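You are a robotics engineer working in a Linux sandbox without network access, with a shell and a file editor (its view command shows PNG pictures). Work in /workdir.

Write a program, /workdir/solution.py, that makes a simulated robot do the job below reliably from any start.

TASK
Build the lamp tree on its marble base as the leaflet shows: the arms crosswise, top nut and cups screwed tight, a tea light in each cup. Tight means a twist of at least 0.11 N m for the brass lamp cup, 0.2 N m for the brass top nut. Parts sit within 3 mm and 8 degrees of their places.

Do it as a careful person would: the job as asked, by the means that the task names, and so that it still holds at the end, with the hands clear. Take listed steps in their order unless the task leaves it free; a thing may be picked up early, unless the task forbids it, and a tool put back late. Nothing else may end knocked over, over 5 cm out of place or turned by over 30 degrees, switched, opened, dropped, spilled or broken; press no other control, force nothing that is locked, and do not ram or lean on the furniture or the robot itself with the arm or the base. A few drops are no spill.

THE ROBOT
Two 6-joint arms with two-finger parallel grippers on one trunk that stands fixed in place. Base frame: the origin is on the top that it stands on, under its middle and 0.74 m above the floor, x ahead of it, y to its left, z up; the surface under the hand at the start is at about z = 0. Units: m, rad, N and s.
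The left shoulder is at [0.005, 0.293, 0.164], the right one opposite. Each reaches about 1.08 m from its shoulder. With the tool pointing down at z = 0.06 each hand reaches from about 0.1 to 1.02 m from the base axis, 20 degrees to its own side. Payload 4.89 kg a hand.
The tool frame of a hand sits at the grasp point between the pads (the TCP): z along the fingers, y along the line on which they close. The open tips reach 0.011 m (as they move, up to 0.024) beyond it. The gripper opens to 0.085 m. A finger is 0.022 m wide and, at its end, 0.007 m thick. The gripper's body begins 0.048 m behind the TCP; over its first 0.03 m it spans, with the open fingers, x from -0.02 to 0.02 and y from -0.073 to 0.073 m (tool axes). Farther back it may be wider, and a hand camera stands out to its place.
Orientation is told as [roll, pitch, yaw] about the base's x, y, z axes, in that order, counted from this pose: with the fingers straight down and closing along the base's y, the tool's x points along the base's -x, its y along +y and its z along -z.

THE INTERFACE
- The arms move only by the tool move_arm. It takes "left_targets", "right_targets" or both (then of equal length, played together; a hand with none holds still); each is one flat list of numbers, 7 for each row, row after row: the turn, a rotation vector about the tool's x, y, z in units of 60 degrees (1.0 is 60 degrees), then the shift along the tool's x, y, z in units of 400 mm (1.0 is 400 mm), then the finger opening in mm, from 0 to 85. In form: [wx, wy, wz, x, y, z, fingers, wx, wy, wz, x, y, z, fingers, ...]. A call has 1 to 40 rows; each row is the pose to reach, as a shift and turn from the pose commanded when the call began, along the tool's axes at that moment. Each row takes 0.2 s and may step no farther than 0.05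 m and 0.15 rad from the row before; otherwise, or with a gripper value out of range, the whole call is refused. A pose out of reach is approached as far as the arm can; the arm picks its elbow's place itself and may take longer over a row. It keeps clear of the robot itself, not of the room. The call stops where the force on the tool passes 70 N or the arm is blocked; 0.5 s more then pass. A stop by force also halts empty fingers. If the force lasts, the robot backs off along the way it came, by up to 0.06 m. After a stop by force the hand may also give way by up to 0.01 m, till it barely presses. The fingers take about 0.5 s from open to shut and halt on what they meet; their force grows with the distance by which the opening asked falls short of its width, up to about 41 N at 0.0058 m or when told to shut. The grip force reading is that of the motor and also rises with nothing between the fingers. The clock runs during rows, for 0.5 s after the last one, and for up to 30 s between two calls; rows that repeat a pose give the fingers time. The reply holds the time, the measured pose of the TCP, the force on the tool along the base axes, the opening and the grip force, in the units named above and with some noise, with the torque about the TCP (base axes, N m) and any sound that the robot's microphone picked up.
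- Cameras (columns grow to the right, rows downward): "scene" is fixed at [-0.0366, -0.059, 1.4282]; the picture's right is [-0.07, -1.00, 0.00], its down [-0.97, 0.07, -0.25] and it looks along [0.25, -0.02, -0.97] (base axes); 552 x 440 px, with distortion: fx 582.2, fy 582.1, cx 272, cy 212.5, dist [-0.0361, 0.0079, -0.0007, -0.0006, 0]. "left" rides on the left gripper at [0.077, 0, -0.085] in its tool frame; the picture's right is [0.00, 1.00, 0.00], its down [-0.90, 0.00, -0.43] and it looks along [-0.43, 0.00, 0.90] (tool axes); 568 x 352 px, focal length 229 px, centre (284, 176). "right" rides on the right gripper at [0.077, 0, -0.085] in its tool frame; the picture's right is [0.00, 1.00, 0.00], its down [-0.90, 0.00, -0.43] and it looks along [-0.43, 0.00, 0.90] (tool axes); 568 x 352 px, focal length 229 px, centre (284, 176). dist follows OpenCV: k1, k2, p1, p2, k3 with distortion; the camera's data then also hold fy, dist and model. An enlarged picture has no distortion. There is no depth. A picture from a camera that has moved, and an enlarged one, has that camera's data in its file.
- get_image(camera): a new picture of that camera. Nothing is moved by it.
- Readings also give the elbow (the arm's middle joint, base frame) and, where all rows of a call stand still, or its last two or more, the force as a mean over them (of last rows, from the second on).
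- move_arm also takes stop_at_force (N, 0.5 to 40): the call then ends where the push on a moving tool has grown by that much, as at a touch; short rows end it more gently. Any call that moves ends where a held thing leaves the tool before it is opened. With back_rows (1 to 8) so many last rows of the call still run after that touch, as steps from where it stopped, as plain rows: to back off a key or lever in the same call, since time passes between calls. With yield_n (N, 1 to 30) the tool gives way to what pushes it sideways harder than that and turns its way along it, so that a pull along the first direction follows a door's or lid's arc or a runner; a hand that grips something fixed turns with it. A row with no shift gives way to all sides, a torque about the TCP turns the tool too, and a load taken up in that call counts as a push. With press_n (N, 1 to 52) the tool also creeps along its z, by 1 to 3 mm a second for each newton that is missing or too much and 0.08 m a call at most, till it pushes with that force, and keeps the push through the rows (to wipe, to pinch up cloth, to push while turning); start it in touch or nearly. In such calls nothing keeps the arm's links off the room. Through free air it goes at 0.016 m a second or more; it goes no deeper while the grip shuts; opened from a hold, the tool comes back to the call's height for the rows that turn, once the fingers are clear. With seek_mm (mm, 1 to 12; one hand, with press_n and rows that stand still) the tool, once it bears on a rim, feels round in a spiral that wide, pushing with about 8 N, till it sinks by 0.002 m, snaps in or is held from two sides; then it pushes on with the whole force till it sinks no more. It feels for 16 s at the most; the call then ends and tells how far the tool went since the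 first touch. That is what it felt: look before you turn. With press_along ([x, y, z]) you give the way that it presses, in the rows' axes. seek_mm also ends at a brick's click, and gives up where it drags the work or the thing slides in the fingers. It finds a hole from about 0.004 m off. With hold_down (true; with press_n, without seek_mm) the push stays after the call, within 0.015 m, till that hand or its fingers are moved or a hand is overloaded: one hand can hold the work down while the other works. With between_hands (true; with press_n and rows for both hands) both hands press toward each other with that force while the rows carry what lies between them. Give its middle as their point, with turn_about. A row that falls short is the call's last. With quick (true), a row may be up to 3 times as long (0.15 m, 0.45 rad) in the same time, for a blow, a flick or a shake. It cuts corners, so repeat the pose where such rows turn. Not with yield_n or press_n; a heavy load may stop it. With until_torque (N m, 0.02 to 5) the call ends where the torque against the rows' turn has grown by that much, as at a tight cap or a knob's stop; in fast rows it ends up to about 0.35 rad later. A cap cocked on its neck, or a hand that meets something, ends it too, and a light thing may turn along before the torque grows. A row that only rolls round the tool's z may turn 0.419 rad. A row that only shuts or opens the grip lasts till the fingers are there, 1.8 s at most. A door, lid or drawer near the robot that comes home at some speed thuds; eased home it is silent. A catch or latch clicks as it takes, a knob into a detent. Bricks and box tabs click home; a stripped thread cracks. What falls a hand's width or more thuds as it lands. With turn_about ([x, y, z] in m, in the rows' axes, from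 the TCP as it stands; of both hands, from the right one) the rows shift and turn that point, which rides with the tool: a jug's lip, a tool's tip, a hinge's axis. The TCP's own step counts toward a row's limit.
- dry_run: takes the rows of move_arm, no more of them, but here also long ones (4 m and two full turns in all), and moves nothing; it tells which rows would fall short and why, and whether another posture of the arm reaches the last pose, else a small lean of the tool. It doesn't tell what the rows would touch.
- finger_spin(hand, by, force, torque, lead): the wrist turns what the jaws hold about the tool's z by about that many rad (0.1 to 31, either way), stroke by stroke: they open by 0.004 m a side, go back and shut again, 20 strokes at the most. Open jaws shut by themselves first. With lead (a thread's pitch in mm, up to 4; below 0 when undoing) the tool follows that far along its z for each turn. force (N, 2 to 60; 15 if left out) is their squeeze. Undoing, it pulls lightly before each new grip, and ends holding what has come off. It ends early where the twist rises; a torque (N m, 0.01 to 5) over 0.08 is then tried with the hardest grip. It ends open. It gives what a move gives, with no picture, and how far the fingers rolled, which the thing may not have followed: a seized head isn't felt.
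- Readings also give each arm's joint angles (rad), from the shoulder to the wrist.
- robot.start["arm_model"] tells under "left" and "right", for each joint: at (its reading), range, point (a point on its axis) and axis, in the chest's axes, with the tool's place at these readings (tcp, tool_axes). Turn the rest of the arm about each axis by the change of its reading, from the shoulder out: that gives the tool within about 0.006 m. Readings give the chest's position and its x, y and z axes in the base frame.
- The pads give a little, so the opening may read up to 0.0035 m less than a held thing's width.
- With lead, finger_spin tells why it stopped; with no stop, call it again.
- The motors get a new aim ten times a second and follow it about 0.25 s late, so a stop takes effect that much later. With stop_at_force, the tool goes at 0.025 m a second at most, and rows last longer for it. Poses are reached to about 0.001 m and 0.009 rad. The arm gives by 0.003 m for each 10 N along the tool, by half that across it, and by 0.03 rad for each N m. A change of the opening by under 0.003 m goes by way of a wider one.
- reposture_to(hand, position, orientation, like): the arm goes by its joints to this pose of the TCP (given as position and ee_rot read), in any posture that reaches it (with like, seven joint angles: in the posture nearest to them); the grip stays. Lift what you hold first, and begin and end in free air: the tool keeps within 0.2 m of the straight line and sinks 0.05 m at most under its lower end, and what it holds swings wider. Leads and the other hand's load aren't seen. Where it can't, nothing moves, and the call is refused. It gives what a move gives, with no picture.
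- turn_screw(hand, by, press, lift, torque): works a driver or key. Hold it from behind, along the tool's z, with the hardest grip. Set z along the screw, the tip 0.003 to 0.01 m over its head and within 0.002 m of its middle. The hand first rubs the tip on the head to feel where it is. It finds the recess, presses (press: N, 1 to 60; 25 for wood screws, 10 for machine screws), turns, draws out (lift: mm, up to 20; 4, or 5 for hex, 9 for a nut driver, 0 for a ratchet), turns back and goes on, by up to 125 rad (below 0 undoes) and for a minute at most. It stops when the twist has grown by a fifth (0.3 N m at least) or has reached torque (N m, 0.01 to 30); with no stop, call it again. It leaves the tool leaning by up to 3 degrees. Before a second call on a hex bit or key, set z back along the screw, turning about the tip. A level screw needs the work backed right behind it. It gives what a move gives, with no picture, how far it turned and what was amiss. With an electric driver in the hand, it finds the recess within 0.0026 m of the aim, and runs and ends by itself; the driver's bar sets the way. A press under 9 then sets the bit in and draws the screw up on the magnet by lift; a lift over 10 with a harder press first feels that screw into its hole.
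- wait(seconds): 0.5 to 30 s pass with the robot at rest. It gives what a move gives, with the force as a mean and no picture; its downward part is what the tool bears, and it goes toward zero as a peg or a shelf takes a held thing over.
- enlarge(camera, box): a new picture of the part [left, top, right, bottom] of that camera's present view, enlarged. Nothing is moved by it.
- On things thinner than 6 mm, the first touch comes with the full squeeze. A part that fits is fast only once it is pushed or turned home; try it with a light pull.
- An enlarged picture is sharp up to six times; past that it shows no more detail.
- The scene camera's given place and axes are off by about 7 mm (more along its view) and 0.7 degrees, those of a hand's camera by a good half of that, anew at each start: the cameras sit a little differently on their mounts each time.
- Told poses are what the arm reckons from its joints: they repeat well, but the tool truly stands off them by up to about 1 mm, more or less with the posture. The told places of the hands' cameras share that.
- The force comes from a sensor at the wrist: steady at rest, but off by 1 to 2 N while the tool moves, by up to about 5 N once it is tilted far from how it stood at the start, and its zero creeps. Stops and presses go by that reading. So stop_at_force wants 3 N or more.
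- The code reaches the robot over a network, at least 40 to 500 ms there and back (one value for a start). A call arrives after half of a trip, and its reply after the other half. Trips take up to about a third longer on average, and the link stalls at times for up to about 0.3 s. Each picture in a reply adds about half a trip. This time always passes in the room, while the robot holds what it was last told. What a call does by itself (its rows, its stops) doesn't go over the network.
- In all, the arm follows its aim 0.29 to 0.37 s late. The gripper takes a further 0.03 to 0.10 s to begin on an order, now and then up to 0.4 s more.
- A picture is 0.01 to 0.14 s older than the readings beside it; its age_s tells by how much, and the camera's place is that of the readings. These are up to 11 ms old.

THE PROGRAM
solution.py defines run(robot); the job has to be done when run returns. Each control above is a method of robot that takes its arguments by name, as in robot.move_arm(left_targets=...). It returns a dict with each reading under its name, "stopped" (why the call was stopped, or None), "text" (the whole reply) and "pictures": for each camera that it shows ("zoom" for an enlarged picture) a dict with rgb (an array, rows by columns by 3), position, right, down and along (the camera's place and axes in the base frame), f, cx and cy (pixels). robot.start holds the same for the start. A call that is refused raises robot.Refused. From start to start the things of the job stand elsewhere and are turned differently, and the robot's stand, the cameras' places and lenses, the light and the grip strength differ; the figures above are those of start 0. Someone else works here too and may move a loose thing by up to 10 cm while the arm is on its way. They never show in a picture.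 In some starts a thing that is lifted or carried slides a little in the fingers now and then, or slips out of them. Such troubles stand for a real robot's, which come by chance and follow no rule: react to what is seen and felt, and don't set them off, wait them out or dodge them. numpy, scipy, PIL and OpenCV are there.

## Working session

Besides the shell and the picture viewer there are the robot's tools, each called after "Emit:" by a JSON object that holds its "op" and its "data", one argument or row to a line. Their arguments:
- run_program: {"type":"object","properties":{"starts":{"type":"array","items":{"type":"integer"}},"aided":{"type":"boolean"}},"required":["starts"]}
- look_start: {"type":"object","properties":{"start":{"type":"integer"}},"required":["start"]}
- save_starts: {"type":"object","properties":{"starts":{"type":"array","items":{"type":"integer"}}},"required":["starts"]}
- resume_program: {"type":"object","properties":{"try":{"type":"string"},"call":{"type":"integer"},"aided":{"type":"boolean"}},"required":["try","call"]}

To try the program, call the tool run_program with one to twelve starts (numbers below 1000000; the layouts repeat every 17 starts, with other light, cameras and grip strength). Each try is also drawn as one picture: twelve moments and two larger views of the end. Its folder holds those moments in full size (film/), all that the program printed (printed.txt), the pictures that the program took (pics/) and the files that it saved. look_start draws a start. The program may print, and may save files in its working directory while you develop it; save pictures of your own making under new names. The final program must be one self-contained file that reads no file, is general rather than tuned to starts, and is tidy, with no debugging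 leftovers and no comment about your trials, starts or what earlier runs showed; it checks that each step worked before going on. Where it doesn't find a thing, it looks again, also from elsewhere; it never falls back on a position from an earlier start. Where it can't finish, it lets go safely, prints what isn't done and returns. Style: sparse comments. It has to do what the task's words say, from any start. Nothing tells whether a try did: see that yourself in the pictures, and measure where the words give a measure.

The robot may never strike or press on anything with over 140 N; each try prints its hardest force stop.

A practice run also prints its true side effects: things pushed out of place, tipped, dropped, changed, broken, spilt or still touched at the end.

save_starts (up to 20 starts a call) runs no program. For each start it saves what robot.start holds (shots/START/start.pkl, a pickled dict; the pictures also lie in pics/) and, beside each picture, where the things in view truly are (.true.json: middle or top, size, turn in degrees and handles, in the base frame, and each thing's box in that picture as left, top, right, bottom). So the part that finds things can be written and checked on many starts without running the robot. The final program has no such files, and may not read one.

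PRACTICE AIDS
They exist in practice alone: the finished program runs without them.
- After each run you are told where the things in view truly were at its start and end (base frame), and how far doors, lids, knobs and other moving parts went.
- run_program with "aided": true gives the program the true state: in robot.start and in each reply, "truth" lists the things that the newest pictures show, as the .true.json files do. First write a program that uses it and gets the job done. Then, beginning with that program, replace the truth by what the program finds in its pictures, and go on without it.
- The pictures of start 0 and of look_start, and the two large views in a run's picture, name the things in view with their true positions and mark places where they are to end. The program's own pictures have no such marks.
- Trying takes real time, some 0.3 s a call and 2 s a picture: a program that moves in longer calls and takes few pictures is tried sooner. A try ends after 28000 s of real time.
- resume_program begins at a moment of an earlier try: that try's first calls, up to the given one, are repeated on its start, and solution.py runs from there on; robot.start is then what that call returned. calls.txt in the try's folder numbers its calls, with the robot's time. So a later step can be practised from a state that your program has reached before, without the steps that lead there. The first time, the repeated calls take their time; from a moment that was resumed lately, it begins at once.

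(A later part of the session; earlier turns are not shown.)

```bash
cd /workdir; ls -la . src dev runs; cat dev/mk.sh; cat src/a_head.py src/b_body.py src/c_parts.py
```

```text
.:
total 80
drwxr-xr-x  8 agent agent  4096 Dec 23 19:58 .
drwxr-xr-x 22 root  root   4096 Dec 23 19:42 ..
drwxr-xr-x  2 agent agent  4096 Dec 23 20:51 dev
-rw-r--r--  1 agent agent   696 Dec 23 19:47 montage.py
drwxr-xr-x  2 agent agent  4096 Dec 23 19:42 pics
drwxr-xr-x 21 agent agent  4096 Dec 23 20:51 runs
drwxr-xr-x 36 agent agent  4096 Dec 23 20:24 shots
-rw-r--r--  1 agent agent 41883 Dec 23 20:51 solution.py
drwxr-xr-x  2 agent agent  4096 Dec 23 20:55 src
drwxr-xr-x  3 agent agent  4096 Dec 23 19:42 start0

dev:
total 120
drwxr-xr-x 2 agent agent 4096 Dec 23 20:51 .
drwxr-xr-x 8 agent agent 4096 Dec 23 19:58 ..
-rw-r--r-- 1 agent agent 1377 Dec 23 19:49 e1.py
-rw-r--r-- 1 agent agent 1108 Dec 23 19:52 e2.py
-rw-r--r-- 1 agent agent 5544 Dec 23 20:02 e3.py
-rw-r--r-- 1 agent agent 1285 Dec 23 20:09 e4.py
-rw-r--r-- 1 agent agent 1583 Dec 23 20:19 e5.py
-rw-r--r-- 1 agent agent 3760 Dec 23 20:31 e6.py
-rw-r--r-- 1 agent agent 3929 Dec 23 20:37 e7.py
-rw-r--r-- 1 agent agent 1532 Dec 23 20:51 e8.py
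-rw-r--r-- 1 agent agent 3890 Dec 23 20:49 feas.py
-rw-r--r-- 1 agent agent  723 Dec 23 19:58 load.py
-rwxr-xr-x 1 agent agent   68 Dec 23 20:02 mk.sh
-rw-r--r-- 1 agent agent 4669 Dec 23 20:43 shape.py
-rw-r--r-- 1 agent agent  654 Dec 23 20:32 sheet.py
-rw-r--r-- 1 agent agent 1543 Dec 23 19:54 t1.py
-rw-r--r-- 1 agent agent 1637 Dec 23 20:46 t10.py
-rw-r--r-- 1 agent agent 1220 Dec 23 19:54 t2.py
-rw-r--r-- 1 agent agent 1300 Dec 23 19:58 t3.py
-rw-r--r-- 1 agent agent  460 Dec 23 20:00 t4.py
-rw-r--r-- 1 agent agent  299 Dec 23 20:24 t5.py
-rw-r--r-- 1 agent agent  723 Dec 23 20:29 t6.py
-rw-r--r-- 1 agent agent  469 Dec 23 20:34 t7.py
-rw-r--r-- 1 agent agent 1174 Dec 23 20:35 t8.py
-rw-r--r-- 1 agent agent 1107 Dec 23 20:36 t9.py
-rw-r--r-- 1 agent agent 1341 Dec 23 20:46 vis.py
-rw-r--r-- 1 agent agent  885 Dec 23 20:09 xh.py
-rw-r--r-- 1 agent agent 3018 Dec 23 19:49 xlib.py

runs:
total 84
drwxr-xr-x 21 agent agent 4096 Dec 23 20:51 .
drwxr-xr-x  8 agent agent 4096 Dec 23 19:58 ..
drwxr-xr-x  4 agent agent 4096 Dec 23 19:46 002_start0
drwxr-xr-x  4 agent agent 4096 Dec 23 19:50 003_start0
drwxr-xr-x  4 agent agent 4096 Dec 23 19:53 004_start0
drwxr-xr-x  4 agent agent 4096 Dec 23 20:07 005_start0
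drwxr-xr-x  4 agent agent 4096 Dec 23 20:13 006_start0
drwxr-xr-x  4 agent agent 4096 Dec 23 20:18 007_start0
drwxr-xr-x  4 agent agent 4096 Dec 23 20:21 008_start0
drwxr-xr-x  4 agent agent 4096 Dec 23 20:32 010_start0
drwxr-xr-x  4 agent agent 4096 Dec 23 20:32 010_start1
drwxr-xr-x  4 agent agent 4096 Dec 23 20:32 010_start11
drwxr-xr-x  4 agent agent 4096 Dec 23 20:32 010_start12
drwxr-xr-x  4 agent agent 4096 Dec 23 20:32 010_start2
drwxr-xr-x  4 agent agent 4096 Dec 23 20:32 010_start3
drwxr-xr-x  4 agent agent 4096 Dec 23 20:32 010_start4
drwxr-xr-x  4 agent agent 4096 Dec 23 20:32 010_start8
drwxr-xr-x  4 agent agent 4096 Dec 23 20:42 011_start1
drwxr-xr-x  4 agent agent 4096 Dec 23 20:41 011_start2
drwxr-xr-x  4 agent agent 4096 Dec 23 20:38 011_start3
drwxr-xr-x  4 agent agent 4096 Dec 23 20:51 012_start0

src:
total 68
drwxr-xr-x 2 agent agent  4096 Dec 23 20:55 .
drwxr-xr-x 8 agent agent  4096 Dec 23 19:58 ..
-rw-r--r-- 1 agent agent  1349 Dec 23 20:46 a_head.py
-rw-r--r-- 1 agent agent  5571 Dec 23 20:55 b_body.py
-rw-r--r-- 1 agent agent  7570 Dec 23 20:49 c_parts.py
-rw-r--r-- 1 agent agent  6100 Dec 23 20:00 d_plan.py
-rw-r--r-- 1 agent agent 12469 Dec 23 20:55 e_sight.py
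-rw-r--r-- 1 agent agent  3705 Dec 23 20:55 f_find.py
-rw-r--r-- 1 agent agent  5219 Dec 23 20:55 g_rig.py
-rw-r--r-- 1 agent agent  4046 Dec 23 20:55 h_table.py
#!/bin/bash
cat /workdir/src/[a-y]_*.py "$@" > /workdir/solution.py
"""Builds the lamp tree: red bead, long arm, green bead, short arm, top nut, four cups, four tea lights."""
from collections import namedtuple
from functools import cached_property
from itertools import product

import cv2
import numpy as np
from scipy import ndimage
from scipy.spatial.transform import Rotation

UP = np.array([0.0, 0.0, 1.0])
DOWNWARD = np.diag([-1.0, 1.0, -1.0])
MIRROR = np.array([1.0, -1.0, 1.0])


class Trouble(Exception):
    """A step did not work out."""


def turn(vector):
    return Rotation.from_rotvec(vector).as_matrix()


def turn_vector(matrix):
    return Rotation.from_matrix(matrix).as_rotvec()


def about_z(angle):
    return turn(np.multiply.outer(angle, UP))


def wrap(angle, period=2 * np.pi):
    return (angle + period / 2) % period - period / 2


def unit(v):
    return v / np.maximum(np.linalg.norm(v, axis=-1, keepdims=True), 1e-12)


def heading(frame):
    return np.arctan2(frame[1, 0], frame[0, 0])


def tool_frame(yaw, tilt):
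    """A negative tilt leans the hand away from its camera, which brings the camera over the fingers."""
    return about_z(yaw) @ turn(np.multiply.outer(tilt, [0.0, -1.0, 0.0])) @ DOWNWARD


def yaw_and_tilt(frame):
    yaw = np.arctan2(-frame[0, 1], frame[1, 1])
    ahead = frame[:2, 2] @ [np.cos(yaw), np.sin(yaw)]
    return yaw, np.arctan2(ahead, -frame[2, 2])


# ---------------------------------------------------------------- the robot's body

SHOULDER_OUT, FOREARM_OUT, WRIST_OUT = 0.138, 0.007, 0.134
UPPER_ARM, FOREARM, WRIST_LINK, TOOL_LENGTH = 0.425, 0.392, 0.1, 0.242
MAST = np.array([[0, 0, 0.02, 0.055], [0, 0, 0.06, 0.05], [0.025, 0, 0.1, 0.045], [-0.04, 0, 0.1, 0.045],
                 [-0.09, 0, 0.1, 0.045]] + [[-0.28 * h, 0, 0.11 + h, 0.03] for h in np.arange(0.03, 1.0, 0.035)])


def fingertip(opening):
    """How far the fingertips reach beyond the TCP."""
    return np.sqrt(0.057 ** 2 - (opening / 2 - 0.0055) ** 2) - 0.0323


def hand_balls(opening):
    """Balls (x, y, z, radius) in the tool frame that cover the gripper and its camera."""
    tip, half = fingertip(opening), opening / 2
    balls = [[0, 0, -0.135, 0.043], [0, 0, -0.1, 0.043], [-0.032, 0, -0.088, 0.022],
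             [0.052, 0, -0.103, 0.012], [0.083, 0, -0.098, 0.024], [0, 0, -0.068, 0.023]]
    for s in (-1, 1):
        balls += [[0, s * 0.028, -0.07, 0.024], [0, s * 0.054, -0.066, 0.022],
                  [0, s * (half / 2 + 0.037), tip / 2 - 0.056, 0.018],
                  [0, s * (half + 0.004), tip - 0.05, 0.015], [0, s * (half + 0.02), tip - 0.052, 0.015]]
        balls += [[x, s * (half + 0.004 + 0.1 * back), tip - back, 0.006 + 0.05 * back]
                  for x in (-0.006, 0.006) for back in (0.006, 0.018, 0.03)]
    return np.array(balls)


class Arm:
    """Kinematics of one arm, elbow up and wrist outward; the left arm mirrors the right."""

    def __init__(self, name, start):
        model = start["arm_model"][name]
        self.name = name
        self.flip = MIRROR if name == "left" else np.ones(3)
        self.shoulder = (np.array(model["point"][0]) + [0, 0, start["chest position"][2]]) * self.flip
        self.limits = np.delete(np.array(model["range"]), 2, axis=0)

    def solve(self, place, frame):
        """Joint angles for tool poses; NaN where a pose is out of reach or near a limit."""
        frame = frame * self.flip[:, None] * self.flip
        x, z = frame[..., 0], frame[..., 2]
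        wrist = place * self.flip - TOOL_LENGTH * z - self.shoulder
        with np.errstate(invalid="ignore"):
            reach = np.sqrt(wrist[..., 0] ** 2 + wrist[..., 1] ** 2 - WRIST_OUT ** 2)
            pan = np.arctan2(wrist[..., 1], wrist[..., 0]) - np.arctan2(WRIST_OUT, reach)
            ahead, inward = self._plane(pan)
            bend = np.arccos(np.sum(z * inward, -1))
            pitch = np.arctan2(-np.sum(z * ahead, -1), -z[..., 2])
            link = np.cos(pitch)[..., None] * ahead - np.sin(pitch)[..., None] * UP
            a, b = reach - WRIST_LINK * np.cos(pitch), wrist[..., 2] + WRIST_LINK * np.sin(pitch)
            elbow = np.arccos((a * a + b * b - UPPER_ARM ** 2 - FOREARM ** 2) / (2 * UPPER_ARM * FOREARM))
            lift = np.arctan2(a, b) - np.arctan2(FOREARM * np.sin(elbow), UPPER_ARM + FOREARM * np.cos(elbow))
            roll = np.arctan2(-np.sum(x * np.cross(z, link), -1), -np.sum(x * link, -1))
            q = np.stack([pan, lift, elbow, lift + elbow - pitch, bend, roll], -1)
            good = ((q > self.limits[:, 0] + 0.06) & (q < self.limits[:, 1] - 0.06)).all(-1)
            good &= (reach > 0.08) & (elbow > 0.25) & (np.sin(bend) > 0.35)
        return np.where(good[..., None], q, np.nan)

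    @staticmethod
    def _plane(pan):
        c, s, zero = np.cos(pan), np.sin(pan), np.zeros_like(pan)
        return np.stack([c, s, zero], -1), np.stack([-s, c, zero], -1)

    def link_balls(self, q):
        """Centres (poses, balls, 3) and radii of balls that cover the links, from the foot to the wrist."""
        ahead, inward = self._plane(q[:, 0])

        def slanted(angle):
            return np.sin(angle)[:, None] * ahead + np.cos(angle)[:, None] * UP

        upper, fore = slanted(q[:, 1]), slanted(q[:, 1] + q[:, 2])
        pitch = q[:, 1] + q[:, 2] - q[:, 3]
        link = slanted(pitch + np.pi / 2)
        tool = np.cos(q[:, 4:5]) * inward - np.sin(q[:, 4:5]) * slanted(pitch)
        shoulder = self.shoulder + 0 * ahead
        elbow = shoulder + UPPER_ARM * upper
        knuckle = elbow + FOREARM * fore
        wrist = knuckle + WRIST_OUT * inward
        balls = [(shoulder + h * UP, r) for h, r in ((-0.15, 0.078), (-0.1, 0.066), (-0.05, 0.064), (0.01, 0.068))]
        balls += [(shoulder + d * inward, r) for d, r in ((0.06, 0.063), (0.11, 0.064), (0.15, 0.07))]
        balls += [(shoulder + SHOULDER_OUT * inward + d * upper, 0.056) for d in np.linspace(0.07, 0.355, 7)]
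        balls += [(elbow + d * inward, r) for d, r in ((0.15, 0.07), (0.09, 0.064), (0.03, 0.063))]
        balls += [(elbow + FOREARM_OUT * inward + d * fore, r)
                  for d, r in zip(np.linspace(0.04, 0.35, 9), [0.054, 0.048] + [0.043] * 7)]
        balls += [(knuckle + d * inward, r) for d, r in ((-0.015, 0.05), (0.04, 0.043), (0.085, 0.043))]
        balls += [(wrist + d * link, r) for d, r in ((-0.017, 0.048), (0.025, 0.043), (0.06, 0.043))]
        balls += [(wrist + WRIST_LINK * link + d * tool, r) for d, r in ((-0.017, 0.048), (0.03, 0.043), (0.07, 0.043))]
        return np.stack([c for c, _ in balls], 1) * self.flip, np.array([r for _, r in balls])

    def balls(self, place, frame, opening, q=None):
        """Balls (x, y, z, radius) in the base frame that cover the whole arm."""
        centres, radii = self.link_balls((self.solve(place, frame) if q is None else q)[None])
        tool = hand_balls(opening)
        return np.vstack([np.c_[centres[0], radii], np.c_[place + tool[:, :3] @ frame.T, tool[:, 3]]])


# ---------------------------------------------------------------- shapes (origin at the middle of the foot)

class Solid:
    """A profile of (distance from the axis, height), swept round a circle or, with half sizes, round a rectangle."""

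    GRID = 0.0001

    def __init__(self, profile, half=None, at=(0, 0, 0), hollow=False, spacing=0.0013):
        self.profile = profile = np.array(profile, float) / 1000
        self.half, self.at, self.hollow = half and np.array(half) / 1000, np.array(at) / 1000, hollow
        if half:
            signs = np.array([[1, 1], [-1, 1], [-1, -1], [1, -1]])
            flat = signs * (self.half + profile[:, :1, None])
        else:
            angles = np.arange(48) * np.pi / 24
            flat = profile[:, :1, None] * np.c_[np.cos(angles), np.sin(angles)]
        self.rings = self.at + np.dstack([flat, np.broadcast_to(profile[:, 1:], flat.shape[:2])])
        self._list_edges(spacing)
        self.low = profile.min(0) - 3 * self.GRID
        cells = np.round((profile - self.low) / self.GRID).astype(np.int32)
        section = cv2.fillPoly(np.zeros(cells.max(0)[::-1] + 4, np.uint8), [cells], 1)
        self.section = cv2.erode(section, np.ones((5, 5)), borderValue=0).astype(bool)

    def _list_edges(self, spacing):
        corner = self.rings
        beside = np.roll(corner, -1, 1)
        normal = unit(np.cross(beside[1:] - corner[:-1], corner[1:] - beside[:-1]))
        below, above = np.concatenate([normal[-1:], normal]), np.concatenate([normal, normal[:1]])
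        groups = [(corner[1:-1], beside[1:-1], below[1:-1], above[1:-1]), (corner[:-1], corner[1:], np.roll(normal, 1, 1), normal)]
        first, last, one, other = (np.concatenate([group[i].reshape(-1, 3) for group in groups]) for i in range(4))
        ends = np.cumsum(np.linalg.norm(last - first, axis=1))
        marks = np.arange(spacing / 2, ends[-1], spacing)
        edge = np.searchsorted(ends, marks)
        self.points = last[edge] - (ends[edge] - marks)[:, None] * unit(last - first)[edge]
        self.tangents, self.faces = unit(last - first)[edge], np.stack([one[edge], other[edge]])
        self.crease = (self.faces[0] * self.faces[1]).sum(1) < np.cos(0.6)

    def edges(self, eye):
        """Points and directions of the creases and outlines that face the eye."""
        facing = (self.faces * (eye - self.points)).sum(2) > 0
        shown = (facing[0] != facing[1]) | (facing[0] & self.crease)
        return self.points[shown], self.tangents[shown]

    def contains(self, points):
        x, y, z = np.moveaxis(points - self.at, -1, 0)
        out = np.hypot(x, y) if self.half is None else np.maximum(abs(x) - self.half[0], abs(y) - self.half[1])
        rows, columns = self.section.shape
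        row = np.clip((z - self.low[1]) / self.GRID + 0.5, 0, rows - 1).astype(int)
        return self.section[row, np.clip((out - self.low[0]) / self.GRID + 0.5, 6 * (self.low[0] < 0), columns - 1).astype(int)]


def block(half, height, spacing):
    """A box; sizes in mm. Rounded edges show a little below the true top."""
    return Solid([(-min(half), 0), (0, 0), (0, height), (-min(half), height)], half, spacing=spacing)


def bead(girth, height, neck=12.0, collar=3.5, band=2.0, proud=0.15):
    """A barrel with a collar at each end and a band round its middle; sizes in mm."""
    middle, sag = height / 2, girth - proud - neck
    arc = ((middle - collar) ** 2 + sag ** 2) / (2 * sag)
    belly = [(neck + sag - arc + np.sqrt(arc ** 2 - (z - middle) ** 2), z) for z in np.linspace(collar, middle - band, 6)]
    lower = [(8.8, middle), (8.85, 1.05), (9.9, 0), (13.5, 0), (13.5, collar), *belly, (girth, middle - band)]
    return [Solid(lower + [(r, height - z) for r, z in lower[::-1]])]


def bar(half_length):
    stud = [(0, 15), (2.85, 15), (2.93, 22.2), (2.1, 23.1), (0, 23.1)]
    hole = Solid([(0.3, 14.9), (0, 14.9), (0, 14.85)], (6, 6), hollow=True)
    return [block((half_length + 0.1, 15.1), 14.2, 0.003), hole] + [
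        Solid(stud, at=(side * (half_length - 16), 0, 0), spacing=0.0008) for side in (-1, 1)]


SHAPES = {
    "base": [block((65.1, 65.1), 30.5, 0.005),
             Solid([(-5.9, 32), (0, 32), (0, 154.2), (-1.6, 156.2), (-5.9, 156.2)], (5.92, 5.92), spacing=0.0017),
             Solid([(0, 156.2), (3.9, 156.2), (3.9, 166.8), (3, 168.2), (0, 168.2)], spacing=0.001)],
    "red bead": bead(20.95, 40),
    "green bead": bead(17.9, 55),
    "long arm": bar(116),
    "short arm": bar(84),
    "top nut": [Solid([(0, 0), (13.45, 0), (13.5, 13.8), (6, 19), (8.9, 21.4), (10.15, 24), (10.4, 26.5), (9.9, 29.3), (8.4, 32),
                       (6, 34.1), (2.9, 35.5), (1.25, 45.6), (0, 46)])],
    "cup": [Solid([(0, 0), (12, 0), (12, 10), (22.3, 11), (22.55, 23), (20.75, 23), (20.4, 13), (0, 13)])],
    "tea light": [Solid([(0, 0), (19, 0), (19.05, 17.9), (18.25, 18), (18.25, 17.9), (0, 17.9)])],
}

HEIGHT = {kind: max(solid.rings[..., 2].max() for solid in solids) for kind, solids in SHAPES.items()}
WIDTH = {kind: 2 * solids[0].rings[..., 1].max() for kind, solids in SHAPES.items()}
BAR_REACH = {"long arm": 0.116, "short arm": 0.084}
SLAB_HALF, SLAB_TOP, POST_HALF, POST_TOP, TIP_TOP = 0.065, 0.032, 0.006, 0.156, 0.168
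BAR_HALF, BAR_TOP, STUD_INSET, CUP_FLOOR = 0.015, 0.015, 0.016, 0.013


def prism(middle, half=(0, 0), yaw=0.0, radius=0.0, low=0.0, high=0.0, slope=0.0):
    """An upright obstacle with rounded corners; with a slope it rises as a wedge along its x."""
    return [middle[0], middle[1], yaw, half[0], half[1], radius, low, high, slope]


class Part:
    def __init__(self, kind, place, frame=np.eye(3)):
        self.kind, self.place, self.frame = kind, np.array(place, float), np.array(frame, float)
        self.fitted = False

    @property
    def upright(self):
        return self.frame[2, 2] > 0.95

    def at(self, points):
        return self.place + np.asarray(points, float) @ self.frame.T

    def balls(self):
        """Balls (x, y, z, radius) in the part's own frame that cover it."""
        if self.kind in BAR_REACH:
            end = BAR_REACH[self.kind] - 0.009
            return np.array([[x, y, 0.009, 0.012] for x in np.linspace(-end, end, 15) for y in (-0.006, 0.006)])
        radius, height = WIDTH[self.kind] / 2, HEIGHT[self.kind]
        if height > 1.2 * radius:
            return np.array([[0, 0, z, radius] for z in (0.75 * radius, height - 0.75 * radius)])
        ring = np.arange(8) * np.pi / 4
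        return np.array([[(radius - 0.01) * np.cos(a), (radius - 0.01) * np.sin(a), height / 2, 0.012] for a in ring])

    def prisms(self):
        z, yaw = self.place[2], heading(self.frame)
        if self.kind == "base":
            return [prism(self.place, (SLAB_HALF, SLAB_HALF), yaw, high=z + SLAB_TOP),
                    prism(self.place, (POST_HALF, POST_HALF), yaw, high=z + TIP_TOP)]
        corners = self.at(np.vstack([solid.rings.reshape(-1, 3) for solid in SHAPES[self.kind][:1]]))
        low, high = corners[:, 2].min(), corners[:, 2].max()
        if self.kind in BAR_REACH:
            studs = [prism(self.stud(side), radius=0.003, low=high, high=high + 0.009) for side in (-1, 1)]
            return [prism(self.place, (BAR_REACH[self.kind], BAR_HALF), yaw, low=low, high=high + 0.001)] + studs
        middle = self.at([0, 0, HEIGHT[self.kind] / 2])
        radius = np.linalg.norm((corners - middle)[:, :2], axis=1).max()
        return [prism(middle, radius=radius, low=low, high=high)]

    def stud(self, side):
        return self.at([side * (BAR_REACH[self.kind] - STUD_INSET), 0, BAR_TOP])
```

```bash
cd /workdir; cat src/d_plan.py src/e_sight.py
```

```text
# ---------------------------------------------------------------- clearance and routes
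# A pose is (x, y, z, yaw, tilt).

def gap_to_prisms(points, prisms):
    x, y, yaw, half_x, half_y, radius, low, high, slope = prisms.T.astype(np.float32)
    dx, dy, z = points[..., 0:1] - x, points[..., 1:2] - y, points[..., 2:3]
    u, v = dx * np.cos(yaw) + dy * np.sin(yaw), dy * np.cos(yaw) - dx * np.sin(yaw)
    flat = np.hypot(np.maximum(abs(u) - half_x, 0), np.maximum(abs(v) - half_y, 0)) - radius
    gap = np.hypot(np.maximum(flat, 0), np.maximum(np.maximum(low - z, z - high), 0))
    over_wedge = np.where(slope > 0, (z - slope * (u + half_x)) / np.hypot(1, slope), 0)
    return np.maximum(gap, over_wedge).min(-1)


def gap_to_balls(points, centres, radii):
    centres = centres.astype(np.float32)
    squares = (points ** 2).sum(-1)[..., None] + (centres ** 2).sum(-1)[..., None, :]
    squares -= 2 * points @ np.swapaxes(centres, -1, -2)
    return (np.sqrt(np.maximum(squares, 0)) - radii.astype(np.float32)).min(-1)


def between(a, b, step=0.015, angle=0.06):
    """Evenly spaced poses after a, up to and including b."""
    a, b = np.asarray(a, float), np.asarray(b, float)
    count = np.ceil(max(np.linalg.norm(b[:3] - a[:3]) / step, np.linalg.norm(b[3:] - a[3:]) / angle, 1))
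    return a + np.outer(np.arange(1, count + 1) / count, b - a)


class Space:
    """What one arm, with given balls at its tool, has to keep clear of."""

    LINK_MARGIN = 0.01

    def __init__(self, arm, tool_balls, prisms, balls, bounds):
        self.arm, self.tool_balls, self.balls, self.bounds = arm, tool_balls, balls, bounds
        self.prisms = np.array(prisms or [prism((9, 9))])

    def slack(self, poses):
        """The least clearance of each pose; -1 where it is out of reach."""
        poses = np.atleast_2d(poses)
        if len(poses) > 300:
            return np.concatenate([self.slack(poses[i:i + 300]) for i in range(0, len(poses), 300)])
        frames = tool_frame(poses[:, 3], poses[:, 4])
        q = self.arm.solve(poses[:, :3], frames)
        reached = ~np.isnan(q[:, 0])
        result = np.full(len(poses), -1.0)
        if not reached.any():
            return result
        links, link_radii = self.arm.link_balls(q[reached])
        tool = poses[reached, None, :3] + self.tool_balls[:, :3] @ np.swapaxes(frames[reached], 1, 2)
        foot, trunk, wrist = 4, 17, 29
        points = np.concatenate([links[:, foot:], tool], 1).astype(np.float32)
        radii = np.concatenate([link_radii[foot:] + self.LINK_MARGIN, self.tool_balls[:, 3]])
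        gap = np.minimum(gap_to_prisms(points, self.prisms), gap_to_balls(points, self.balls[:, :3], self.balls[:, 3]))
        right, left, back = self.bounds
        gap = np.minimum.reduce([gap, points[..., 1] - right, left - points[..., 1], back - points[..., 0]])
        gap = np.minimum(gap, points[..., 2] + np.where(radii < 0.013, 0.015, 0))
        outer = slice(wrist - foot, None)
        gap[:, outer] = np.minimum(gap[:, outer], gap_to_balls(points[:, outer], links[:, :trunk], link_radii[:trunk]))
        hand = slice(len(link_radii) - foot, None)
        gap[:, hand] = np.minimum(gap[:, hand], gap_to_balls(points[:, hand], links[:, :wrist], link_radii[:wrist]))
        result[reached] = (gap - radii).min(1)
        return result

    def route(self, start, goal, wanted=0.018):
        """Corner poses of a clear way from start to goal, or None."""
        start, goal = np.array(start, float), np.array(goal, float)
        first, last = self.slack([start, goal])
        if last < min(0, first) - 0.002 or last == -1:
            return None
        short = wrap(goal[3] - start[3])
        goals = [np.r_[goal[:3], start[3] + way, goal[4]] for way in (short, short - np.copysign(2 * np.pi, short))]
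        rolls = [self.arm.solve(p[:3], tool_frame(*p[3:]))[5] for p in (start, goal)]
        way = -(rolls[1] - rolls[0]) * self.arm.flip[1]
        goal = min(goals, key=lambda g: abs(g[3] - start[3] - way))

        def clear(a, b):
            poses = between(a, b)
            need = np.minimum.reduce([np.full(len(poses), wanted)] + [
                slack - 0.002 + 0.12 * np.linalg.norm(poses[:, :3] - end[:3], axis=1)
                for slack, end in ((first, start), (last, goal))])
            return bool((self.slack(poses) >= np.maximum(need, -0.5)).all())

        def lifted(pose, z):
            return np.r_[pose[:2], max(pose[2], z), pose[3:]]

        for z in (0, 0.1, 0.15, 0.2, 0.25, 0.3, 0.36):
            corners = [start, lifted(start, z), lifted(goal, z), goal]
            if all(clear(a, b) for a, b in zip(corners, corners[1:])):
                return shorten(corners, clear)
        corners = search_route(start, goal, clear)
        return shorten(corners, clear) if corners else None


def shorten(corners, clear):
    kept, i = [], 0
    while i < len(corners) - 1:
        i = next(j for j in range(len(corners) - 1, i, -1) if j == i + 1 or clear(corners[i], corners[j]))
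        kept.append(corners[i])
    return kept


def search_route(start, goal, clear):
    """Grows a random tree from either end until the two meet."""
    random = np.random.default_rng(0)
    scale = np.array([1, 1, 1, 0.12, 0.25])
    low = np.minimum(start, goal) - [0.15, 0.15, 0, 0.7, 0.3]
    high = np.maximum(start, goal) + [0.15, 0.15, 0.2, 0.7, 0.3]
    trees = [[[start]], [[goal]]]

    def nearest(tree, pose):
        return min(tree, key=lambda branch: np.linalg.norm((branch[-1] - pose) * scale))

    for attempt in range(1500):
        grown, other = trees[attempt % 2], trees[1 - attempt % 2]
        aim = random.uniform(low, high)
        branch = nearest(grown, aim)
        step = aim - branch[-1]
        tip = branch[-1] + step * min(1, 0.1 / np.linalg.norm(step * scale))
        if clear(branch[-1], tip):
            grown.append(branch + [tip])
            meeting = nearest(other, tip)
            if clear(tip, meeting[-1]):
                corners = grown[-1] + meeting[::-1]
                return corners[::-1] if attempt % 2 else corners
    return None


# ---------------------------------------------------------------- pictures and edge fitting

class Camera:
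    """A hand's camera: where it sits in the tool frame, and the colour of the felt as it sees it."""

    def __init__(self, data, tool):
        place, frame = tool
        self.place = frame.T @ (data["position"] - place)
        self.axes = self.told_axes = frame.T @ np.c_[data["right"], data["down"], data["along"]]
        self.f, self.centre = data["f"], np.array([data["cx"], data["cy"]]) - 0.5
        self.size, self.felt = np.array(data["rgb"].shape[1::-1]), None


class View:
    """What a hand's camera sees from one pose, past the balls that cover the robot."""

    def __init__(self, camera, tool, balls):
        self.camera, self.tool, self.f, self.centre, self.size = camera, tool, camera.f, camera.centre, camera.size
        self.balls = balls[(balls[:, :3] - self.eye) @ self.axes[:, 2] > balls[:, 3] + 0.005]

    @property
    def eye(self):
        return self.tool[0] + self.tool[1] @ self.camera.place

    @property
    def axes(self):
        return self.tool[1] @ self.camera.axes

    def project(self, points):
        local = (points - self.eye) @ self.axes
        return self.centre + self.f * local[..., :2] / np.maximum(local[..., 2:], 1e-3)

    def scale(self, point):
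        return self.f / max((point - self.eye) @ self.axes[:, 2], 1e-3)

    def on_level(self, pixels, z):
        rays = np.concatenate([(pixels - self.centre) / self.f, np.ones_like(pixels[..., :1])], -1) @ self.axes.T
        return self.eye + rays * (z - self.eye[2]) / np.minimum(rays[..., 2:], -1e-3)

    def shows(self, points, parts=()):
        """Which points lie in the picture and are hidden neither by the robot nor by the parts."""
        pixels, rays = self.project(points), unit(self.eye - points)
        shown = ((pixels > 2) & (pixels < self.size - 3)).all(1)
        offsets = self.balls[:, :3] - points[:, None]
        along = np.maximum((offsets * rays[:, None]).sum(2), 0)
        shown &= ((offsets ** 2).sum(2) - along ** 2 > self.balls[:, 3] ** 2).all(1)
        steps = np.r_[0.0006:0.03:0.001, 0.03:0.2:0.0025]
        for part in parts:
            path = ((points[shown] - part.place) @ part.frame)[:, None] + steps[:, None] * (rays[shown] @ part.frame)[:, None]
            hidden = [solid.contains(path).any(1) for solid in SHAPES[part.kind] if not solid.hollow]
            shown[shown] = ~np.any(hidden, 0)
        return shown


class Picture(View):
    def __init__(self, data, camera, place, balls):
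        frame = np.c_[data["right"], data["down"], data["along"]] @ camera.told_axes.T
        super().__init__(camera, (place, turn(turn_vector(frame))), balls)
        self.f, self.centre = data["f"], np.array([data["cx"], data["cy"]]) - 0.5
        self.rgb = cv2.GaussianBlur(np.asarray(data["rgb"], np.float32), (0, 0), 0.8)
        self.size = np.array(self.rgb.shape[1::-1])

    def sample(self, pixels):
        grid = pixels.astype(np.float32)
        return cv2.remap(self.rgb, grid[..., 0], grid[..., 1], cv2.INTER_LINEAR, borderMode=cv2.BORDER_REPLICATE)

    def blot(self, pieces):
        """A mask of the convex hulls of some sets of points."""
        mask = np.zeros(self.rgb.shape[:2], np.uint8)
        for points in pieces:
            corners = np.clip(self.project(points.reshape(-1, 3)) * 16, -1e6, 1e6).astype(np.int32)
            cv2.fillConvexPoly(mask, cv2.convexHull(corners), 1, cv2.LINE_8, 4)
        return mask

    def silhouette(self, parts):
        return self.blot(part.at(solid.rings[i:i + 2]) for part in parts for solid in SHAPES[part.kind]
                         for i in range(len(solid.rings) - 1))

    @cached_property
    def robot_mask(self):
        angles = np.arange(16) * np.pi / 8
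        sight = unit(self.balls[:, :3] - self.eye)
        across = unit(np.cross(sight, self.axes[:, 1]))
        rims = across[:, None] * np.cos(angles)[:, None] + np.cross(sight, across)[:, None] * np.sin(angles)[:, None]
        return self.blot(self.balls[:, None, :3] + 1.05 * self.balls[:, None, 3:] * rims) > 0

    @cached_property
    def colours(self):
        """For each pixel, the nearest of the known colours; hues count from the felt's."""
        logs = np.log(self.rgb + 6)
        hue = logs[..., [0, 2]] - logs[..., 1:2]
        if self.camera.felt is None:
            greenish = hue[(hue[..., 0] < 0.02) & (hue[..., 1] < -0.08) & (self.rgb[..., 1] > 40)]
            self.camera.felt = np.median(greenish, 0)
            for _ in range(4):
                self.camera.felt = np.median(greenish[np.linalg.norm(greenish - self.camera.felt, axis=1) < 0.1], 0)
        hue = hue - self.camera.felt
        nearest = np.argmin([((hue - np.float32(tone)) ** 2).sum(2) for _, tone in TONES], 0)
        colours = np.array([colour for colour, _ in TONES], np.uint8)[nearest]
        colours[(self.rgb.max(2) < 32) & (colours <= WHITE)] = DARK
        return colours


class Edges:
    """The edges of some parts as one picture should show them."""

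    def __init__(self, picture, parts, covers=()):
        self.picture, self.anchor = picture, parts[0]
        points, tangents = [], []
        for part in parts:
            for solid in SHAPES[part.kind]:
                at, along = solid.edges((picture.eye - part.place) @ part.frame)
                points.append(part.at(at))
                tangents.append(along @ part.frame.T)
        points, tangents = np.vstack(points), np.vstack(tangents)
        shown = picture.shows(points, [*parts, *covers])
        shown &= np.linalg.norm(np.cross(tangents, unit(picture.eye - points)), axis=1) > 0.15
        self.points = (points[shown] - self.anchor.place) @ self.anchor.frame
        self.tangents = tangents[shown] @ self.anchor.frame

    def layout(self):
        """Places, pixels and picture normals of the edge points, and how a shift in space moves them along those."""
        picture, points = self.picture, self.anchor.at(self.points)
        pixels = picture.project(points)
        along = unit(picture.project(points + 1e-4 * self.tangents @ self.anchor.frame.T) - pixels)
        normals = along[:, ::-1] * [1, -1]
        rates = np.stack([((picture.project(points + 1e-5 * axis) - pixels) * normals).sum(1) for axis in np.eye(3)], 1)
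        return points, pixels, normals, rates / 1e-5

    def contrast(self, pixels, normals, reach):
        """Offsets along the normals, and the edge strength (0 to 1) at each."""
        offsets = np.arange(-np.ceil(reach) - 2, np.ceil(reach) + 2.1, 0.5)
        colours = self.picture.sample(pixels[:, None] + offsets[:, None] * normals[:, None])
        step = np.linalg.norm(colours[:, 4:] - colours[:, :-4], axis=2) / (colours[:, 2:-2].mean(2) + 30)
        return offsets[2:-2], step / (step + 0.15)

    def match(self, reach):
        """For each point: its place, the offset of the nearest good edge, the offset's rates and a weight."""
        points, pixels, normals, rates = self.layout()
        scale = np.median(np.linalg.norm(rates, axis=1))
        reach = max(reach * scale, 1.5)
        offsets, strength = self.contrast(pixels, normals, reach)
        before, here, after = strength[:, :-2], strength[:, 1:-1], strength[:, 2:]
        merit = here * (here >= before) * (here > after) * np.exp(-(offsets[1:-1] / reach) ** 2)
        pick = np.arange(len(merit)), merit.argmax(1)
        bend = np.minimum(before[pick] - 2 * here[pick] + after[pick], -1e-6)
        found = offsets[1:-1][pick[1]] + np.clip(0.25 * (before[pick] - after[pick]) / bend, -0.25, 0.25)
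        noise = np.hypot(0.4, 0.00015 * scale)
        weight = here[pick] ** 2 * (merit[pick] > 0) / (1 + (found / max(noise, reach / 3)) ** 2) ** 2
        return points, found / noise, rates / noise, weight

    def support(self):
        """The share of the points that lie on an edge of the picture."""
        _, offset, _, weight = self.match(0.0006)
        return np.mean((weight > 0.03) & (abs(offset) < 2))


def search_edges(sights, pivot, reach, axes):
    """The shift and turn, within reach, that brings most edges onto those of the pictures."""
    random, tables = np.random.default_rng(0), []
    for edges in sights:
        points, pixels, normals, rates = (a[::1 + len(a) // 300] for a in edges.layout())
        slopes = np.hstack([rates @ axes, np.cross(points - pivot, rates) @ axes]) * reach
        tables.append((slopes, *edges.contrast(pixels, normals, min(abs(slopes).sum(1).max(), 200) + 1)))
    best = np.zeros((1, 6))
    for spread, kept in ((1, 25), (0.25, 10), (0.1, 4), (0.03, 1)):
        trials = np.repeat(best, 1500 // len(best), 0)
        trials = np.vstack([best, np.clip(trials + spread * random.uniform(-1, 1, trials.shape), -1, 1)])
        merit = 0
        for slopes, offsets, strength in tables:
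            blur = max(0.2 * spread * np.median(np.linalg.norm(slopes, axis=1)), 0.5)
            at = np.clip((slopes @ trials.T - offsets[0]) * 2 + 0.5, 0, len(offsets) - 1).astype(int)
            merit = merit + np.take_along_axis(ndimage.gaussian_filter1d(strength, blur, axis=1), at, 1).sum(0)
        best = trials[np.argsort(-merit)[:kept]]
    return best[0] * reach


def move_together(parts, shift, spin=(0, 0, 0), pivot=None):
    pivot = parts[0].place if pivot is None else pivot
    for part in parts:
        part.place, part.frame = pivot + shift + turn(spin) @ (part.place - pivot), turn(spin) @ part.frame


def fit(parts, pictures, doubt, covers=(), axes=np.eye(3), pivot=None, camera_doubt=(0,) * 6):
    """Moves the parts, as one body, onto their edges in the pictures; returns how well they then agree (0 to 1).

    doubt tells how far off they may be: three shifts along the axes and three turns about them.
    With camera_doubt the camera's mount is fitted too.
    """
    anchor, camera = parts[0], pictures[0].camera
    pivot = np.zeros(3) if pivot is None else (pivot - anchor.place) @ anchor.frame
    firmness = 4 / np.maximum(np.r_[doubt, camera_doubt], 1e-7) ** 2
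    total = np.zeros(12)

    def look():
        return [edges for edges in (Edges(picture, parts, covers) for picture in pictures) if len(edges.points) > 12]

    sights = look()
    if sights and not any(camera_doubt):
        total[:6] = search_edges(sights, anchor.at(pivot), np.array(doubt), axes)
        move_together(parts, axes @ total[:3], axes @ total[3:6], anchor.at(pivot))
        sights = look()
    if not sights:
        return 0.0
    for width in (0.003, 0.002, 0.0015) * any(camera_doubt) + (0.001, 0.001, 0.0007, 0.0007, 0.0005, 0.0004, 0.0004):
        system, pull = np.diag(firmness), -firmness * total
        for edges in sights:
            points, offset, rates, weight = edges.match(width)
            frame, eye = edges.picture.tool[1], edges.picture.eye
            slopes = np.hstack([rates @ axes, np.cross(points - anchor.at(pivot), rates) @ axes,
                                -rates @ frame, -np.cross(points - eye, rates) @ frame])
            weight = weight * min(1, 200 / len(weight))
            system += slopes.T @ (slopes * weight[:, None])
            pull += slopes.T @ (offset * weight)
        step = np.linalg.solve(system, pull)
        total += step
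        move_together(parts, axes @ step[:3], axes @ step[3:6], anchor.at(pivot))
        camera.place, camera.axes = camera.place + step[6:9], turn(step[9:]) @ camera.axes
    return np.average([edges.support() for edges in sights], weights=[len(edges.points) for edges in sights])


def calibrate(base, pictures):
    """Finds the camera's true mount from pictures of the base at several rolls of the hand."""
    camera, seen = pictures[0].camera, []
    for picture in pictures:
        copy = Part("base", base.place, base.frame)
        fit([copy], [picture], [0.02, 0.02, 0.012, 0, 0, 0.05])
        if fit([copy], [picture], [0.003, 0.003, 0.005, 0.01, 0.01, 0.02]) > 0.5:
            seen.append((picture, copy))
    if len(seen) < 3:
        return 0.0
    system = np.vstack([np.c_[np.eye(3)[:, :2], -picture.tool[1]] for picture, _ in seen])
    answer = np.linalg.lstsq(system, np.concatenate([copy.place for _, copy in seen]), rcond=None)[0]
    camera.place = camera.place + answer[2:]
    base.place, base.frame = np.r_[answer[:2], 0], about_z(heading(seen[0][1].frame))
    return fit([base], [picture for picture, _ in seen], [0.01, 0.01, 0, 0, 0, 0.05], camera_doubt=[0.008] * 3 + [0.01] * 3)
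```

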